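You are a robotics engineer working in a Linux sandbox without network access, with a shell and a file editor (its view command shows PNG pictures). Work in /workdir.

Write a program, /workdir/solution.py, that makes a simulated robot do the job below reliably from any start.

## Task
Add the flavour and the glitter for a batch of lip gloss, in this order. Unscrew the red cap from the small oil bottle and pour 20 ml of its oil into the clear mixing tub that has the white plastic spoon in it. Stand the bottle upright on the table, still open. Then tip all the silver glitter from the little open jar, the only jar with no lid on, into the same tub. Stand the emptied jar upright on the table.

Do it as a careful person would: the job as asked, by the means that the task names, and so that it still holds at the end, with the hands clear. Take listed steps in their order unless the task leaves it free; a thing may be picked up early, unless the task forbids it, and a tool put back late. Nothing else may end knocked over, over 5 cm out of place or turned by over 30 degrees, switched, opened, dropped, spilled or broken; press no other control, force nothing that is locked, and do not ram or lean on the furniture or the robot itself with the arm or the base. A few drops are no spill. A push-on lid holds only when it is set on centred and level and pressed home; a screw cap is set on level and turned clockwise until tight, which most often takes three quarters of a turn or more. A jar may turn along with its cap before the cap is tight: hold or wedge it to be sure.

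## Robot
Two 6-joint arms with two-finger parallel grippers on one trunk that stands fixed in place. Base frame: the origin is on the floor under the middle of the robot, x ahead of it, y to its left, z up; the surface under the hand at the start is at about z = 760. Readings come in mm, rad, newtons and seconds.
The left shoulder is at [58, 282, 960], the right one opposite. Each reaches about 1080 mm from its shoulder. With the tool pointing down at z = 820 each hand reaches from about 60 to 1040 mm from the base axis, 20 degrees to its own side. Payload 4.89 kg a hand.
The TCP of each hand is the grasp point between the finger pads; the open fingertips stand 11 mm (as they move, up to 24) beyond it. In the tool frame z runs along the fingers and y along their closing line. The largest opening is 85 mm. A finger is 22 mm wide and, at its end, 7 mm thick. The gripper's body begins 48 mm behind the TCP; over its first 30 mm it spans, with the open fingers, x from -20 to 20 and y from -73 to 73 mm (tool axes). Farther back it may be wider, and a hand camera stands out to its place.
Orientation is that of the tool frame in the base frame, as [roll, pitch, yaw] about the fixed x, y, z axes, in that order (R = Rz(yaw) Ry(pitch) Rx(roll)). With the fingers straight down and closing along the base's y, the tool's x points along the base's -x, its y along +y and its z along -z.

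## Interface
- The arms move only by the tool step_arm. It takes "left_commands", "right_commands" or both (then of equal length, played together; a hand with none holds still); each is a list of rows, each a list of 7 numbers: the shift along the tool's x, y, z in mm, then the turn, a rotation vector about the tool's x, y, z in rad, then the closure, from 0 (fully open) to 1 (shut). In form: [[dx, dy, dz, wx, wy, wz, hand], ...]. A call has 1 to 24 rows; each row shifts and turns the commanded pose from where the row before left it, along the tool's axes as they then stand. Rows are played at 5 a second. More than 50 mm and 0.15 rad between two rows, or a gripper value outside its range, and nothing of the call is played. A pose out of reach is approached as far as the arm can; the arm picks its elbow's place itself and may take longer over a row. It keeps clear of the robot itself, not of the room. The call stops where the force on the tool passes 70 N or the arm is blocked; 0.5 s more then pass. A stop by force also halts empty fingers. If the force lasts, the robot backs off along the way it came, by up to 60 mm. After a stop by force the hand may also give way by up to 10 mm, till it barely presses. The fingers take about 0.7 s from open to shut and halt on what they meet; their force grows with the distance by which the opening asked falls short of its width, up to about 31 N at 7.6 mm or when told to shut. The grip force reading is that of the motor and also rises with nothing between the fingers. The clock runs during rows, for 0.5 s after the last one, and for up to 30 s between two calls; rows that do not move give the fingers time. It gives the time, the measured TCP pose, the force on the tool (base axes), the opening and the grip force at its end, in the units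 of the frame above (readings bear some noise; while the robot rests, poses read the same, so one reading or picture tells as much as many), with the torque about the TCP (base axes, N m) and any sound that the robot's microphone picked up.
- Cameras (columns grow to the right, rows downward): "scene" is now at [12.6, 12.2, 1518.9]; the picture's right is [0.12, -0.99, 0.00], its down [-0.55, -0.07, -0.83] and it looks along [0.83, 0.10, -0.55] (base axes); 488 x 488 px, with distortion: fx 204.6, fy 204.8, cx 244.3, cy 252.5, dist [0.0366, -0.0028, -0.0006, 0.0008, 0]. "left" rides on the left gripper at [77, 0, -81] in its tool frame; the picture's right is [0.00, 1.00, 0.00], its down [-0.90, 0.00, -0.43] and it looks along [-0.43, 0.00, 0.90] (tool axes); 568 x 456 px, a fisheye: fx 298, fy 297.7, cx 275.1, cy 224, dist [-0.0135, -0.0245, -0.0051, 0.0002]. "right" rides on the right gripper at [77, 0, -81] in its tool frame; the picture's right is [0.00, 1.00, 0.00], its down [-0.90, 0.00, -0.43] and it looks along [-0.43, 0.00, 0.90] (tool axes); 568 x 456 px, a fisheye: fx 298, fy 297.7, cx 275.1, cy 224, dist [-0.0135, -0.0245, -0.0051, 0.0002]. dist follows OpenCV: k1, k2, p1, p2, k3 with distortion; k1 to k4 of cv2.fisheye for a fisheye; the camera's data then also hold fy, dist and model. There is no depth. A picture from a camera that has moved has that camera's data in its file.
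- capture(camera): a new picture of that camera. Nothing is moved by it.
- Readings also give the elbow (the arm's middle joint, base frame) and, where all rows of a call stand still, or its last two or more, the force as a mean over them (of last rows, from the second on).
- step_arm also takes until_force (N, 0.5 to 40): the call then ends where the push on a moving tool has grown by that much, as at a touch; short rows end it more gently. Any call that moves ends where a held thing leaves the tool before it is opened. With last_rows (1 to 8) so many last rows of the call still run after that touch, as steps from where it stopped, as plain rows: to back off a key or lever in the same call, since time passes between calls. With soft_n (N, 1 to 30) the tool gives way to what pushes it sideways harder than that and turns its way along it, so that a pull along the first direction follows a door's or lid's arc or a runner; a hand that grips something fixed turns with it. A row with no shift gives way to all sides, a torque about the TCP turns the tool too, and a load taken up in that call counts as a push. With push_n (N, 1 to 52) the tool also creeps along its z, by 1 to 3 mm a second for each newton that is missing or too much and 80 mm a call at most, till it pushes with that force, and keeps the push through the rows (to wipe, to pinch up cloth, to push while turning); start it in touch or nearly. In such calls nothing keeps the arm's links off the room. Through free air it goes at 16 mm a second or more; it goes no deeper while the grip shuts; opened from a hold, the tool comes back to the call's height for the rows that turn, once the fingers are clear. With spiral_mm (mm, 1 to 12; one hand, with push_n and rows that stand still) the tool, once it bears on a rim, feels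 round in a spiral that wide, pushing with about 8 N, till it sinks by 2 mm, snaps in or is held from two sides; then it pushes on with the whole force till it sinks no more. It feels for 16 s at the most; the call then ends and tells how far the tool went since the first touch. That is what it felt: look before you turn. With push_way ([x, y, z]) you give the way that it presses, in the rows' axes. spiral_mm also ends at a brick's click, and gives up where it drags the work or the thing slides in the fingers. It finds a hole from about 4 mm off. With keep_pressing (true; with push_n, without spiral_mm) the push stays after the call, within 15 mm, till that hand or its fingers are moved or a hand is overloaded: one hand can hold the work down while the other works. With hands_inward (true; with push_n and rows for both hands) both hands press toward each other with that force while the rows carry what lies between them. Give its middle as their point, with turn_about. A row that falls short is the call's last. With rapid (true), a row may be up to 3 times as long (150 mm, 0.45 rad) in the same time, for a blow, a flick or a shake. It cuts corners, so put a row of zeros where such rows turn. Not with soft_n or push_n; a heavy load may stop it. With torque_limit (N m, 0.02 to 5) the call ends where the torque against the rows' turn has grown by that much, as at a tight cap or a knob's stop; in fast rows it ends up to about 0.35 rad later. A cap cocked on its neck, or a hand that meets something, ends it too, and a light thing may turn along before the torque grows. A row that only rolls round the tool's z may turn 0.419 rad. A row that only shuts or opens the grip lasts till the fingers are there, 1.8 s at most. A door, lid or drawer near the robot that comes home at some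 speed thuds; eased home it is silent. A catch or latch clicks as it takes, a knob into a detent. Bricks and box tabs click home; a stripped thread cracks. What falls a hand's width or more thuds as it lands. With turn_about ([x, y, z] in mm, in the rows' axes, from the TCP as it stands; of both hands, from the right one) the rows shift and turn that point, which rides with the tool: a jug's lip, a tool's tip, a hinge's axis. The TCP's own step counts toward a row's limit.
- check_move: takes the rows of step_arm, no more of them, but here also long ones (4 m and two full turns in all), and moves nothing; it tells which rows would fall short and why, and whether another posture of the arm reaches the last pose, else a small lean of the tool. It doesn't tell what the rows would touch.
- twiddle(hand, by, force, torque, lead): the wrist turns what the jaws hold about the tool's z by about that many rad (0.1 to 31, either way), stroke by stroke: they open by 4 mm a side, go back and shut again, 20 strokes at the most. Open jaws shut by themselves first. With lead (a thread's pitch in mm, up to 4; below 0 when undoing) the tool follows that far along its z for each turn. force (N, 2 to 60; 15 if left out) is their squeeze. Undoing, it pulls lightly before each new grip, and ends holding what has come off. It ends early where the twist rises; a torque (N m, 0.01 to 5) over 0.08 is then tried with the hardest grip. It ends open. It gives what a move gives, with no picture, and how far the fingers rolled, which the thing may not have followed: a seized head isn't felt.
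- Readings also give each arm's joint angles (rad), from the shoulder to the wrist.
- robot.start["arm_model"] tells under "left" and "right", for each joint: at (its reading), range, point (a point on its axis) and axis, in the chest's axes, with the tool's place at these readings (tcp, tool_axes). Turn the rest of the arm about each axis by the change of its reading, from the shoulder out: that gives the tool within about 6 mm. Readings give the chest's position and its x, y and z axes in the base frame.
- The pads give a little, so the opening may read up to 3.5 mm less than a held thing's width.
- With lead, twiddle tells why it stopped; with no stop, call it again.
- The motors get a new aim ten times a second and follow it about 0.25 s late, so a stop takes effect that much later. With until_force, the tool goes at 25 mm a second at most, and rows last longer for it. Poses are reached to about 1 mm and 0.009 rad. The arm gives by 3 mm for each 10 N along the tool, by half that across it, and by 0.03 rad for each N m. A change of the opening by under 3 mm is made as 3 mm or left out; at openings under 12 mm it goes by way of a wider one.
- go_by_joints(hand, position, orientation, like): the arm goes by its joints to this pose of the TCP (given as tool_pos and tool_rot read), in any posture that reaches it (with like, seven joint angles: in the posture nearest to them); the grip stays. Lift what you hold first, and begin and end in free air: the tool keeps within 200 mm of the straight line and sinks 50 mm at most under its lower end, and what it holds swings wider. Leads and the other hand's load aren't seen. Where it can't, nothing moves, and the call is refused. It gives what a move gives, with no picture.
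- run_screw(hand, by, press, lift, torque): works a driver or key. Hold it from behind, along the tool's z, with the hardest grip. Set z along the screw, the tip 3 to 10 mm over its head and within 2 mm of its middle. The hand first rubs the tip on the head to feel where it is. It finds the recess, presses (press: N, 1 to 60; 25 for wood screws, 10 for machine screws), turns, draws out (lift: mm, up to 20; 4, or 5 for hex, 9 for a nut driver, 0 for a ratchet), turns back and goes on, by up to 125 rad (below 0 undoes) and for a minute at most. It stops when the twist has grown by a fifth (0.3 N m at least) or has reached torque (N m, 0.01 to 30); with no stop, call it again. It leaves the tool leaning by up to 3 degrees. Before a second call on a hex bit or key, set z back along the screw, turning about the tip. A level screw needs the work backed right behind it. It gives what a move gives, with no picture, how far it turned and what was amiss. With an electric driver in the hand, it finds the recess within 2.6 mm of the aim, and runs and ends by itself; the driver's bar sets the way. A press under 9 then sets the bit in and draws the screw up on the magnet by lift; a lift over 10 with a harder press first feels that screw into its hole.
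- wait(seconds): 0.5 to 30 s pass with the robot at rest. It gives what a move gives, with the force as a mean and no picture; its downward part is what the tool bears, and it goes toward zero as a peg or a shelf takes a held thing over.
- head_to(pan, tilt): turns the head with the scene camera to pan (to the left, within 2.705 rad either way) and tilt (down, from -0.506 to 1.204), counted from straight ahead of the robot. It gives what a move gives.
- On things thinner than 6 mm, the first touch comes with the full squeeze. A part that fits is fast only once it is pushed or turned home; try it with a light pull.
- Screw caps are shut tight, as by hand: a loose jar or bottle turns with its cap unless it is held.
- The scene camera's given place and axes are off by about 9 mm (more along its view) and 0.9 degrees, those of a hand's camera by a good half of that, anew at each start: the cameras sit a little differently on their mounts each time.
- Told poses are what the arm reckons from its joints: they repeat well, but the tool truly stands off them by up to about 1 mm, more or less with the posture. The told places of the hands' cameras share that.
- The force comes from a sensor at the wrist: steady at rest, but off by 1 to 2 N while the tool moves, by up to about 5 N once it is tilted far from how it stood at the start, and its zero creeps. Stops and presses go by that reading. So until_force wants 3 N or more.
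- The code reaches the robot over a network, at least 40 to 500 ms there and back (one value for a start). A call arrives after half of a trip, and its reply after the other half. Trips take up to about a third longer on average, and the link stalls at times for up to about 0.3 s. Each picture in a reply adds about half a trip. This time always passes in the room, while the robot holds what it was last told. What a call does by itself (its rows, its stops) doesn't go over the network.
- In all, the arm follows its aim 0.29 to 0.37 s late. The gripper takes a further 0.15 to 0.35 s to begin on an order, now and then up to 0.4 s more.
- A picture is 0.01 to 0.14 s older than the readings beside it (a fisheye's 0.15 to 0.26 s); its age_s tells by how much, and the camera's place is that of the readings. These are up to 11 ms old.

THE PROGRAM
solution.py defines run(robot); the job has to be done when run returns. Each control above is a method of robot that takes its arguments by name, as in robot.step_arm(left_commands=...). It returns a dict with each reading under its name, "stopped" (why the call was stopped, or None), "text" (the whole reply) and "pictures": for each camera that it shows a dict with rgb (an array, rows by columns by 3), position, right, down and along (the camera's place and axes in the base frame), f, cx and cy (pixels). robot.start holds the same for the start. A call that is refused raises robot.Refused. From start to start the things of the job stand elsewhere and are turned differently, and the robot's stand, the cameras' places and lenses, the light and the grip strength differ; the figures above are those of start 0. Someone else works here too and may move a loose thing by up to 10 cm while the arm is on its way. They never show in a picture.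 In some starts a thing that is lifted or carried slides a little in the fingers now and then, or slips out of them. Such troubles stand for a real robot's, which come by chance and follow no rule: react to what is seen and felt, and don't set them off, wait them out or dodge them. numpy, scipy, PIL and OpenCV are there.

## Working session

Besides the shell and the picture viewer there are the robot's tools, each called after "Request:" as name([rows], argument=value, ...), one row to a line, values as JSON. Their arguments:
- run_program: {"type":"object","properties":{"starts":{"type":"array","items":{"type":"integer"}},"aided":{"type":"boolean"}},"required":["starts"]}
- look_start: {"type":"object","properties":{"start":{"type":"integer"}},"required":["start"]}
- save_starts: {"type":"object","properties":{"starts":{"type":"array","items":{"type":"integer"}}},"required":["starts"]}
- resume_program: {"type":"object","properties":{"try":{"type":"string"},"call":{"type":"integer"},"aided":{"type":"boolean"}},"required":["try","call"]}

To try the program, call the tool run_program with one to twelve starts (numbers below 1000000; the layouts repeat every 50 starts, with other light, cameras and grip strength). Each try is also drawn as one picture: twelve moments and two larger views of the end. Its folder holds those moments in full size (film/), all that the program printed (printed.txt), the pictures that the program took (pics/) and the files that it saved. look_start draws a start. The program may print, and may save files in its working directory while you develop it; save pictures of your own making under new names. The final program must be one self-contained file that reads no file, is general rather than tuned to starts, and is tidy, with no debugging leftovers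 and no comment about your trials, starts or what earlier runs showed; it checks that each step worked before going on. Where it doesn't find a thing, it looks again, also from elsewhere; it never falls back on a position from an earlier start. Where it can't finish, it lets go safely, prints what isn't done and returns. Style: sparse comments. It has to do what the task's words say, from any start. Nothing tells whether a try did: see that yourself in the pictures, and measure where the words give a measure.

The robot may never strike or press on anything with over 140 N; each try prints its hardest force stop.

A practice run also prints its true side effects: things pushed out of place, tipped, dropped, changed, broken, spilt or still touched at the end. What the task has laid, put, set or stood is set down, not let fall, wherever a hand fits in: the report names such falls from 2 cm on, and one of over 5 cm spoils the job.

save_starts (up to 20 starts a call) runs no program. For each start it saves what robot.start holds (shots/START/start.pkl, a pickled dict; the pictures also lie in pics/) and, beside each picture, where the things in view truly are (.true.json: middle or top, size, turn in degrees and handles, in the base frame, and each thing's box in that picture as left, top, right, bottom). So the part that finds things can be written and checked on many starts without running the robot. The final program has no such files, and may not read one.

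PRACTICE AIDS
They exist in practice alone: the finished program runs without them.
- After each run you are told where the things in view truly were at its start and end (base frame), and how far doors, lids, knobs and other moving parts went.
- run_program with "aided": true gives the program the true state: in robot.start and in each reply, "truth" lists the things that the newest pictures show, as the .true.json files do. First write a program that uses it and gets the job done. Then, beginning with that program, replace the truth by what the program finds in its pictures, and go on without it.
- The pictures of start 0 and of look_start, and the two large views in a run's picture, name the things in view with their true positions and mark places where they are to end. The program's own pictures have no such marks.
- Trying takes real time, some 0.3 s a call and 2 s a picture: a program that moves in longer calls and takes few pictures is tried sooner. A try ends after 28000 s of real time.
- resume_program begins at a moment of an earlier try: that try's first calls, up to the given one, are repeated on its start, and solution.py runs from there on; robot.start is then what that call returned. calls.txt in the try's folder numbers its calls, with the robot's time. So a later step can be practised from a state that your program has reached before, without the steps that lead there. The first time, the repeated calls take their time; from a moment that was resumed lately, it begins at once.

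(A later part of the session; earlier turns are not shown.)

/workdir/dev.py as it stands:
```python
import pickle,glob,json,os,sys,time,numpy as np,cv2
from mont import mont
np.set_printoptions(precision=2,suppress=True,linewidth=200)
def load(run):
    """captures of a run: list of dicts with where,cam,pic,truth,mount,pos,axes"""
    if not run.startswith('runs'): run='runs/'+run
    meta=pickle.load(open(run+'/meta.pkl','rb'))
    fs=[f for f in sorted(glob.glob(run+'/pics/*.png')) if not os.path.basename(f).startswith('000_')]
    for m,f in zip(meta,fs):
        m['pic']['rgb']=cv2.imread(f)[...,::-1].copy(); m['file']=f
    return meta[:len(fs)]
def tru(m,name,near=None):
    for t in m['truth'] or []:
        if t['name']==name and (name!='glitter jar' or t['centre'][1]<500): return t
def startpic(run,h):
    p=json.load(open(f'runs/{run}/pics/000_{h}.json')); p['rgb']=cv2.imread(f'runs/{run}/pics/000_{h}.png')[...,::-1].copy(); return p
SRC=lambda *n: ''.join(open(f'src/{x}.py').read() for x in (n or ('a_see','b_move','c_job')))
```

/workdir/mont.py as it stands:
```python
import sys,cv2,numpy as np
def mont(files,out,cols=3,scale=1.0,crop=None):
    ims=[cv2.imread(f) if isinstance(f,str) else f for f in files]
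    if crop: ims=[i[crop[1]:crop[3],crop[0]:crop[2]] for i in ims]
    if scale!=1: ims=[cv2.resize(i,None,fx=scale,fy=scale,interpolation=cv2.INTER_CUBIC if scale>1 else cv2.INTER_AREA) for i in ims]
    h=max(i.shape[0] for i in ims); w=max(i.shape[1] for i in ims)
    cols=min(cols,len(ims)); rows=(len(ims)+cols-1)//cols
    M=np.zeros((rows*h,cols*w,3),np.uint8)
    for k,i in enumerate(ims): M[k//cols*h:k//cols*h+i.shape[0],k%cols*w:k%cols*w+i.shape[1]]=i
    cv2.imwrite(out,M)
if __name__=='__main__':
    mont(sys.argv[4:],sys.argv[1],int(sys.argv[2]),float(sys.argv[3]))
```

View /workdir/runs/013_start2/film.png

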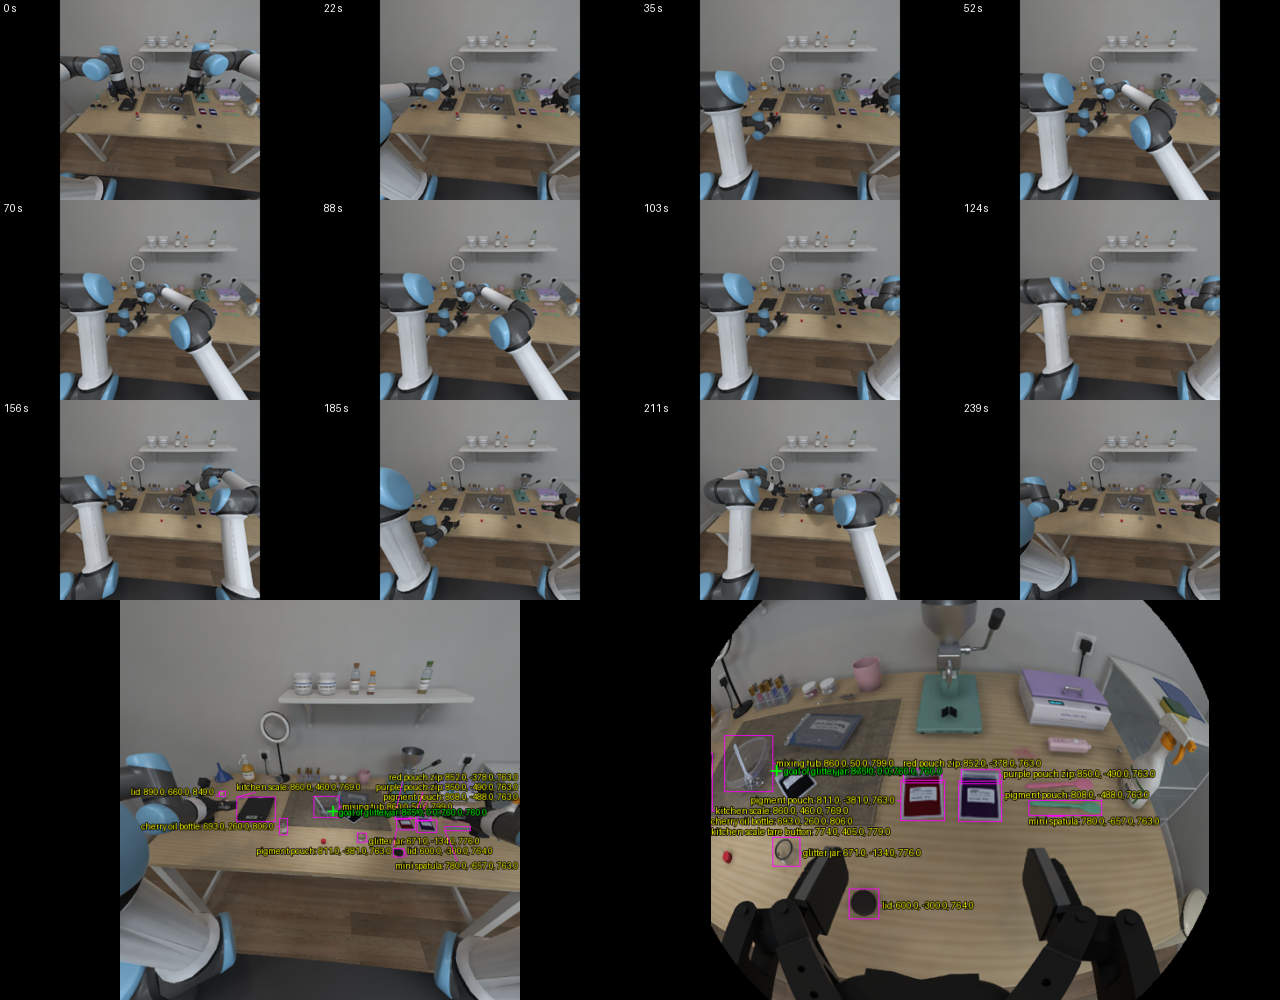

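```bash
cd /workdir; sed -n '/uncap>unscrew>calibrate/,$p' runs/013_start2/log.txt | sed 's/uncap>//; s/pour_oil>//; s/pour_glitter>//; s/stopped in row/STOP/; s/(.... hand).*//; s/(..... hand).*//' | awk '/PIC/{ $4=""; print substr($0,1,130); next} {print substr($0,1,120)}'
```

```text
43.8 r unscrew>calibrate>sight_cap>travel n15 [619.3, 186.6, 978.2] w85.1 F[0.9, 0.3, 0.3] 
PIC 10 right  {'cher': ([651.0, 219.0, 807.0], 0), 'mixi': ([860.0, 50.0, 799.0], 0), 'glit': ([691.0, -179.0, 776.0], 0)}
     = find_cap (array([658.739, 222.88 , 859.779]), 1.0)
45.7 r unscrew>calibrate>sight_cap>roll n4 [620.1, 186.7, 978.3] w85.1 F[0.8, 0.4, -0.4] 
PIC 11 right  {'cher': ([651.0, 218.0, 807.0], 0), 'mixi': ([860.0, 50.0, 799.0], 0), 'glit': ([691.0, -179.0, 776.0], 0)}
     = find_cap (array([659.068, 211.049, 856.373]), 1.0)
47.6 r unscrew>calibrate>sight_cap>roll n4 [620.4, 186.4, 978.4] w85.1 F[0.2, 0.2, 0.2] 
PIC 12 right  {'cher': ([651.0, 218.0, 807.0], 0), 'mixi': ([860.0, 50.0, 799.0], 0), 'glit': ([691.0, -179.0, 776.0], 0)}
     = find_cap (array([647.268, 207.924, 853.601]), 0.984375)
49.1 r unscrew>calibrate>sight_cap>move n2 [634.8, 196.3, 898.1] w85.1 F[0.6, 0.4, 0.3] 
PIC 13 right  {'cher': ([651.0, 218.0, 807.0], 0), 'mixi': ([860.0, 50.0, 799.0], 0), 'glit': ([691.0, -179.0, 776.0], 0)}
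     = find_cap (array([646.858, 208.368, 854.102]), 1.0)
     = solve_mount (array([ 9.438, -0.778,  1.106,  0.001,  0.003,  0.   ]), array([650.987, 217.23 , 856.027]), 0.38374
52.1 r unscrew n9 [650.9, 217.5, 896.5] w38.0 F[0.4, 0.0, 0.4] 
53.5 r unscrew>move n3 [650.9, 217.6, 866.2] w38.0 F[0.0, -0.1, 0.0] 
55.0 r unscrew>grip n1 [651.0, 217.7, 866.3] w24.4 F[0.5, 0.3, 0.5] 
57.0 r unscrew>roll n6 [651.1, 217.9, 867.1] w24.4 F[0.2, 0.1, 0.6] 
58.4 r unscrew>grip n1 [651.1, 217.9, 867.1] w38.4 F[0.0, 0.3, 0.2] 
60.0 r unscrew>roll n4 [650.9, 217.9, 867.0] w38.4 F[-0.1, -0.1, 0.5] 
61.1 r unscrew>move n1 [651.1, 216.9, 867.2] w38.4 F[0.1, 0.0, 0.6] 
62.7 r unscrew>grip n1 [651.4, 217.0, 867.2] w24.4 F[0.7, 0.6, 0.3] 
64.8 r unscrew>roll n6 [651.5, 217.0, 868.2] w24.4 F[2.3, 2.8, 0.0] 
66.2 r unscrew>grip n1 [651.4, 216.5, 867.8] w38.4 F[0.0, -0.3, -0.2] 
67.8 r unscrew>roll n4 [651.2, 216.6, 867.9] w38.4 F[-0.1, 0.5, 0.1] 
68.8 r unscrew>move n1 [651.1, 217.4, 868.5] w38.4 F[0.3, 0.2, 0.0] 
70.2 r unscrew>grip n1 [651.2, 217.3, 867.5] w24.4 F[0.7, 0.4, -0.1] 
72.3 r unscrew>roll n6 [651.3, 217.6, 868.2] w24.4 F[-0.1, 1.2, 0.5] 
74.0 r unscrew>grip n1 [651.4, 217.9, 868.2] w38.4 F[-0.2, 0.2, 0.1] 
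75.7 r unscrew>roll n4 [651.4, 217.9, 868.3] w38.4 F[0.2, -0.2, 0.1] 
76.7 r unscrew>move n1 [650.5, 216.6, 868.5] w38.4 F[0.4, -0.1, -0.4] 
78.2 r unscrew>grip n1 [650.9, 216.9, 868.4] w23.9 F[1.8, 1.5, -0.2] 
80.2 r unscrew>roll n6 [650.8, 217.4, 869.4] w23.9 F[2.9, 1.9, 0.2] 
81.7 r unscrew>grip n1 [650.4, 216.4, 869.1] w38.4 F[0.2, 0.4, -0.5] 
83.3 r unscrew>roll n4 [650.4, 216.5, 869.0] w38.4 F[0.1, 0.1, -0.3] 
84.3 r unscrew>move n1 [651.3, 217.5, 869.3] w38.4 F[-0.2, -0.1, -0.1] 
85.7 r unscrew>grip n1 [651.3, 217.5, 869.5] w24.4 F[-0.2, 0.4, 0.3] 
87.7 r unscrew>roll n6 [651.3, 217.6, 869.8] w24.4 F[0.4, 0.6, -0.4] 
89.7 r unscrew>move n6 [651.4, 217.5, 883.7] w24.4 F[0.0, -0.1, -0.4] 
92.6 r lay_cap n10 [637.9, 50.2, 793.2] w24.4 F[-0.2, 0.0, -0.2] 
94.5 r lay_cap>touch_down>move n9 [638.4, 50.4, 783.8] w24.4 F[-0.2, 0.0, 0.3] STOP 7 
96.1 r lay_cap>grip n1 [638.4, 50.4, 783.8] w51.5 F[0.3, 0.0, -0.1] 
99.2 r lay_cap n11 [617.2, -280.7, 1049.7] w85.1 F[0.2, 0.1, -0.2] 
102.9 r lay_cap>change_posture n0 [659.9, -329.8, 1020.2] w85.1 F[2.1, 1.7, 0.4] 
106.1 l weigh>travel n7 [666.5, 385.5, 929.5] w34.5 F[0.7, 0.2, -2.5] 
PIC 14 left  {'cher': ([667.0, 385.0, 931.0], 0), 'mixi': ([860.0, 50.0, 799.0], 0), 'glit': ([780.0, 700.0, 776.0], 0)}
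     = find_display None
108.6 l weigh>stand>travel n7 [859.2, 458.8, 858.6] w34.5 F[0.8, 0.4, -2.2] 
PIC 15 left  {'cher': ([859.0, 459.0, 860.0], 0), 'mixi': ([860.0, 50.0, 799.0], 0), 'glit': ([795.0, 770.0, 776.0], 0)}
     = fit_collar (array([858.499, 459.594, 893.136]), array([-0.001,  0.001,  1.   ]))
110.1 l weigh>stand>move n2 [859.2, 460.7, 832.7] w34.5 F[1.0, 0.3, -1.9] 
112.1 l weigh>stand>touch_down>move n10 [859.8, 460.7, 823.0] w34.5 F[1.1, 0.3, -0.1] STOP 7 
113.9 l weigh>release>grip n1 [859.8, 460.6, 822.9] w84.9 F[1.3, 0.7, -1.2] 
115.8 l weigh>release>move n5 [726.7, 472.7, 863.3] w84.9 F[1.0, 0.4, -1.6] 
PIC 16 left  {'cher': ([860.0, 460.0, 824.0], 0), 'mixi': ([860.0, 50.0, 799.0], 0), 'glit': ([795.0, 770.0, 776.0], 0)}
     = fit_collar (array([857.129, 460.824, 858.994]), array([-0., -0.,  1.]))
     = find_display (array([775.75 , 460.375, 778.   ]), 0.0)
     = read_grams 51
117.0 l take>close_in>move n1 [727.5, 453.2, 864.4] w84.9 F[0.7, 1.2, -1.6] 
PIC 17 left  {'cher': ([860.0, 460.0, 824.0], 0), 'mixi': ([860.0, 50.0, 799.0], 0), 'glit': ([795.0, 770.0, 776.0], 0)}
     = fit_collar (array([856.527, 459.947, 859.026]), array([-0., -0.,  1.]))
119.9 l take>close_in>move n4 [813.0, 458.8, 837.0] w84.9 F[0.6, 0.9, -1.5] 
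PIC 18 left  {'cher': ([860.0, 460.0, 824.0], 0), 'mixi': ([860.0, 50.0, 799.0], 0), 'glit': ([795.0, 770.0, 776.0], 0)}
     = fit_collar (array([857.63 , 460.824, 858.496]), array([-0., -0.,  1.]))
121.4 l take>close_in>move n2 [859.8, 460.8, 823.1] w84.9 F[0.6, 1.1, -1.8] 
PIC 19 left  {'cher': ([860.0, 460.0, 824.0], 0), 'mixi': ([860.0, 50.0, 799.0], 0), 'glit': ([795.0, 770.0, 776.0], 0)}
     = fit_collar (array([858.962, 461.004, 857.54 ]), array([-0., -0.,  1.]))
123.5 l take>grip n1 [859.6, 461.3, 823.2] w35.2 F[0.6, 1.3, -1.4] 
125.6 r come_over_tub>watch_tub>look_at>travel n6 [784.7, -134.3, 991.8] w85.1 F[1.9, 0.5, 0.4] 
PIC 20 right  {'cher': ([860.0, 461.0, 825.0], 0), 'mixi': ([860.0, 50.0, 799.0], 0), 'glit': ([780.0, 700.0, 776.0], 0)}
     = find_tub (array([860.,  46., 831.]), 0.7680477499961853)
129.8 l come_over_tub>travel n14 [859.0, 50.1, 910.0] w35.2 F[1.6, -0.2, -1.5] 
PIC 21 left  {'cher': ([859.0, 50.0, 911.0], 10), 'mixi': ([860.0, 50.0, 799.0], 0), 'glit': ([691.0, -179.0, 776.0], 0)}
     = fit_collar (array([853.039,  51.225, 943.686]), array([-0.172, -0.001,  0.985]))
132.7 l come_over_tub n9 [875.6, 78.7, 907.7] w35.2 F[1.8, -0.9, -2.2] 
PIC 22 right  {'cher': ([875.0, 78.0, 909.0], 50), 'mixi': ([860.0, 50.0, 799.0], 0), 'glit': ([691.0, -179.0, 776.0], 0)}
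     = find_tub (array([856.,  44., 831.]), 0.6850532293319702)
137.4 l pour_oil n16 [883.8, 84.7, 918.7] w35.2 F[1.4, -0.2, -1.7] 
138.4 l move n1 [884.8, 86.1, 918.5] w35.2 F[1.4, -0.5, -1.3] 
146.0 l wait n0 [884.7, 86.0, 918.6] w35.2 F[1.4, -0.4, -1.1] 
150.1 l pour_oil n16 [859.9, 50.2, 909.2] w35.2 F[2.1, -0.4, -2.1] 
153.0 l weigh>travel n10 [666.2, 385.1, 931.4] w35.2 F[1.7, 0.2, -1.7] 
PIC 23 left  {'cher': ([667.0, 385.0, 933.0], 0), 'mixi': ([860.0, 50.0, 799.0], 0), 'glit': ([691.0, -179.0, 776.0], 0)}
     = find_display None
155.5 l weigh>stand>travel n7 [860.2, 459.7, 856.9] w35.2 F[1.1, 0.0, -1.5] 
PIC 24 left  {'cher': ([860.0, 460.0, 858.0], 0), 'mixi': ([860.0, 50.0, 799.0], 0), 'glit': ([780.0, 700.0, 776.0], 0)}
     = fit_collar (array([859.417, 460.425, 890.911]), array([-0.007,  0.003,  1.   ]))
157.0 l weigh>stand>move n2 [858.9, 459.8, 833.3] w35.2 F[1.4, 0.4, -1.4] 
159.1 l weigh>stand>touch_down>move n10 [859.2, 459.7, 823.4] w35.2 F[1.3, 0.7, -0.2] STOP 7 
160.9 l weigh>release>grip n1 [859.1, 459.7, 823.3] w85.1 F[1.5, 0.4, -1.0] 
163.6 l weigh>release>move n5 [726.1, 471.5, 864.6] w85.1 F[1.6, 0.2, -1.6] 
PIC 25 left  {'cher': ([859.0, 460.0, 824.0], 0), 'mixi': ([860.0, 50.0, 799.0], 0), 'glit': ([780.0, 700.0, 776.0], 0)}
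     = fit_collar (array([856.475, 460.206, 858.435]), array([-0., -0.,  1.]))
     = find_display (array([775.   , 460.375, 778.   ]), 0.0)
     = read_grams 32
166.6 r stand_bottle>park>travel n9 [559.8, -430.0, 1050.0] w85.1 F[1.1, 2.3, -0.6] 
167.6 l stand_bottle>put_down>take>close_in>move n1 [726.3, 452.8, 863.6] w85.1 F[1.4, 0.9, -1.7] 
PIC 26 left  {'cher': ([859.0, 460.0, 824.0], 0), 'mixi': ([860.0, 50.0, 799.0], 0), 'glit': ([795.0, 770.0, 776.0], 0)}
     = fit_collar (array([856.853, 459.655, 858.577]), array([-0., -0.,  1.]))
169.7 l stand_bottle>put_down>take>close_in>move n4 [812.7, 457.4, 837.2] w85.1 F[0.9, 0.9, -2.0] 
PIC 27 left  {'cher': ([859.0, 460.0, 824.0], 0), 'mixi': ([860.0, 50.0, 799.0], 0), 'glit': ([795.0, 770.0, 776.0], 0)}
     = fit_collar (array([857.432, 459.71 , 858.148]), array([-0., -0.,  1.]))
171.3 l stand_bottle>put_down>take>close_in>move n2 [859.4, 460.2, 822.8] w85.1 F[0.8, 0.8, -1.9] 
PIC 28 left  {'cher': ([859.0, 460.0, 824.0], 0), 'mixi': ([860.0, 50.0, 799.0], 0), 'glit': ([795.0, 770.0, 776.0], 0)}
     = fit_collar (array([858.566, 460.195, 857.584]), array([-0., -0.,  1.]))
174.1 l stand_bottle>put_down>take>grip n1 [859.6, 460.1, 822.9] w35.6 F[0.6, 0.7, -1.9] 
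177.4 l stand_bottle>put_down>stand>travel n12 [691.9, 259.6, 839.8] w35.6 F[1.8, 0.2, -1.6] 
PIC 29 left  {'cher': ([692.0, 259.0, 841.0], 0), 'mixi': ([860.0, 50.0, 799.0], 0), 'glit': ([691.0, -179.0, 776.0], 0)}
     = fit_collar (array([691.109, 260.17 , 874.331]), array([-0.005,  0.001,  1.   ]))
178.8 l stand_bottle>put_down>stand>move n2 [692.2, 260.3, 815.2] w35.6 F[1.0, 0.2, -0.8] 
180.9 l stand_bottle>put_down>stand>touch_down>move n10 [692.7, 260.4, 804.8] w35.6 F[1.3, 0.3, 0.3] STOP 7 
182.7 l stand_bottle>put_down>release>grip n1 [692.6, 260.4, 804.7] w85.1 F[1.3, 0.3, -1.1] 
184.6 l stand_bottle>put_down>release>move n5 [563.0, 293.0, 846.2] w85.1 F[2.0, 0.0, -1.7] 
PIC 30 left  {'cher': ([693.0, 260.0, 806.0], 0), 'mixi': ([860.0, 50.0, 799.0], 0), 'glit': ([691.0, -179.0, 776.0], 0)}
     = fit_collar (array([688.855, 261.743, 841.366]), array([-0., -0.,  1.]))
187.0 l stand_bottle>park>travel n7 [558.9, 429.4, 1050.7] w85.1 F[1.0, 0.6, -1.6] 
189.5 r take>close_in>travel n8 [559.2, -216.4, 848.8] w85.1 F[2.1, 1.9, 0.3] 
PIC 31 right  {'cher': ([693.0, 260.0, 806.0], 0), 'mixi': ([860.0, 50.0, 799.0], 0), 'glit': ([691.0, -179.0, 776.0], 0)}
     = find_jar (array([ 681.5, -184. ,  760. ]), 0.9879844188690186)
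     = fit_jar [ 682.593 -182.902  760.   ]
191.4 r take>close_in>move n4 [636.1, -202.2, 807.0] w85.1 F[1.8, 1.7, 0.5] 
PIC 32 right  {'cher': ([693.0, 260.0, 806.0], 0), 'mixi': ([860.0, 50.0, 799.0], 0), 'glit': ([691.0, -179.0, 776.0], 0)}
     = find_jar (array([ 684.093, -184.402,  760.   ]), 0.993292510509491)
     = fit_jar [ 685.259 -183.304  760.   ]
193.4 r take>close_in>move n3 [679.6, -185.6, 785.4] w85.1 F[2.1, 1.2, 0.6] 
PIC 33 right  {'cher': ([693.0, 260.0, 806.0], 0), 'mixi': ([860.0, 50.0, 799.0], 0), 'glit': ([691.0, -179.0, 776.0], 0)}
     = find_jar (array([ 686.759, -183.304,  760.   ]), 0.9751643538475037)
     = fit_jar [ 687.903 -182.411  760.   ]
196.4 r take>grip n1 [679.5, -185.3, 785.5] w40.7 F[1.9, 1.4, 0.3] 
198.9 l come_over_tub>watch_tub>look_at>travel n8 [764.6, 211.5, 992.4] w85.1 F[1.0, -1.3, -0.4] 
PIC 34 left  {'cher': ([693.0, 260.0, 806.0], 0), 'mixi': ([860.0, 50.0, 799.0], 0), 'glit': ([692.0, -180.0, 776.0], 0)}
     = find_tub (array([860.,  54., 831.]), 0.6727949380874634)
202.7 r come_over_tub>travel n12 [846.3, 44.8, 891.7] w40.7 F[2.9, 1.5, 0.9] 
205.6 r come_over_tub n10 [851.6, 38.3, 912.7] w40.7 F[2.8, 1.6, 0.4] 
PIC 35 left  {'cher': ([693.0, 260.0, 806.0], 0), 'mixi': ([860.0, 50.0, 799.0], 0), 'glit': ([866.0, 44.0, 910.0], 62)}
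     = find_tub (array([858.,  54., 831.]), 0.575920045375824)
211.4 r pour_glitter n22 [849.7, 44.3, 925.8] w40.7 F[2.8, 1.8, 0.7] 
214.6 l wait n0 [764.8, 211.7, 992.2] w85.1 F[1.2, -1.7, 0.1] 
220.2 r pour_glitter n24 [847.1, 43.9, 891.2] w40.7 F[2.7, 1.6, 0.7] 
221.2 r pour_glitter n1 [846.2, 44.5, 890.2] w40.7 F[2.7, 1.7, 0.6] 
224.1 r travel n10 [679.5, -185.4, 845.7] w40.7 F[1.6, 1.7, 0.3] 
PIC 36 right  {'cher': ([693.0, 260.0, 806.0], 0), 'mixi': ([860.0, 50.0, 799.0], 0), 'glit': ([692.0, -181.0, 836.0], 0)}
     = glitter_share 0.0
226.9 l stand_jar>park>travel n8 [560.0, 430.4, 1048.6] w85.1 F[1.6, 0.4, -1.8] 
229.2 r stand_jar>put_down>stand>travel n7 [660.3, -139.1, 820.9] w40.7 F[2.0, 1.9, 0.3] 
230.4 r stand_jar>put_down>stand>move n2 [659.3, -140.0, 796.3] w40.7 F[2.0, 1.7, 0.2] 
232.6 r stand_jar>put_down>stand>touch_down>move n10 [659.7, -140.0, 785.3] w40.7 F[2.7, 1.9, 1.2] STOP 7 
234.2 r stand_jar>put_down>release>grip n1 [659.6, -139.9, 785.2] w85.1 F[2.1, 1.6, 0.3] 
236.0 r stand_jar>put_down>release>move n5 [546.5, -193.0, 849.0] w85.1 F[2.2, 1.6, -0.2] 
PIC 37 right  {'cher': ([693.0, 260.0, 806.0], 0), 'mixi': ([860.0, 50.0, 799.0], 0), 'glit': ([671.0, -134.0, 776.0], 0)}
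     = find_jar (array([ 663.337, -139.28 ,  760.   ]), 0.994415283203125)
     = fit_jar [ 663.659 -138.822  760.   ]
238.8 r stand_jar>park>travel n8 [561.1, -430.2, 1049.3] w85.1 F[1.6, 2.1, -0.9] 
```

```bash
cd /workdir; grep -n "display\|grams" runs/013_start6/log.txt runs/013_start16/log.txt | cut -c1-130; cat > t12.py <<'E'
from dev import *
A=load('013_start2'); B=load('013_start6')
W=[m for m in B if 'weigh' in m['where']]
for m in W: print(m['where'],m['file'])
mont([m['pic']['rgb'][...,::-1] for m in [A[13],A[21],A[35],W[3],W[5],W[6]]],'/tmp/m.png',3,0.9)
E
python3 t12.py
```

```text
runs/013_start6/log.txt:3:     = find_display (array([869., 404., 778.]), 0.0)
runs/013_start6/log.txt:106:     = find_display None
runs/013_start6/log.txt:116:     = find_display (array([875.5  , 410.125, 778.   ]), 0.0)
runs/013_start6/log.txt:117:     = read_grams 52
runs/013_start6/log.txt:143:     = find_display (array([844.399, 469.848, 778.   ]), -17.52556800842285)
runs/013_start6/log.txt:153:     = find_display None
runs/013_start6/log.txt:156:     = find_display None
runs/013_start6/log.txt:159:     = find_display None
runs/013_start6/log.txt:162:     = find_display None
runs/013_start6/log.txt:165:     = find_display None
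runs/013_start6/log.txt:168:     = find_display None
runs/013_start6/log.txt:171:     = find_display None
runs/013_start6/log.txt:174:     = find_display None
runs/013_start16/log.txt:3:     = find_display (array([875.  , 361.25, 778.  ]), 0.0)
runs/013_start16/log.txt:89:     = find_display None
runs/013_start16/log.txt:99:     = find_display (array([873.25, 360.25, 778.  ]), 0.0)
runs/013_start16/log.txt:100:     = read_grams 51
runs/013_start16/log.txt:126:     = find_display None
runs/013_start16/log.txt:136:     = find_display (array([873.25 , 359.875, 778.   ]), 0.0)
runs/013_start16/log.txt:137:     = read_grams 32
pour_oil>weigh runs/013_start6/pics/096_left.png
pour_oil>weigh>stand>check_hold runs/013_start6/pics/098_left.png
pour_oil>weigh>release runs/013_start6/pics/104_left.png
pour_oil>weigh runs/013_start6/pics/127_left.png
pour_oil>weigh>stand>check_hold runs/013_start6/pics/129_left.png
pour_oil>weigh>release runs/013_start6/pics/135_left.png
pour_oil>weigh>search>look_at runs/013_start6/pics/137_left.png
pour_oil>weigh>search>look_at runs/013_start6/pics/139_left.png
pour_oil>weigh>search>look_at runs/013_start6/pics/142_left.png
pour_oil>weigh>search>look_at runs/013_start6/pics/144_left.png
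pour_oil>weigh>search>look_at runs/013_start6/pics/146_left.png
pour_oil>weigh>search>look_at runs/013_start6/pics/149_left.png
pour_oil>weigh>search>look_at runs/013_start6/pics/151_left.png
```

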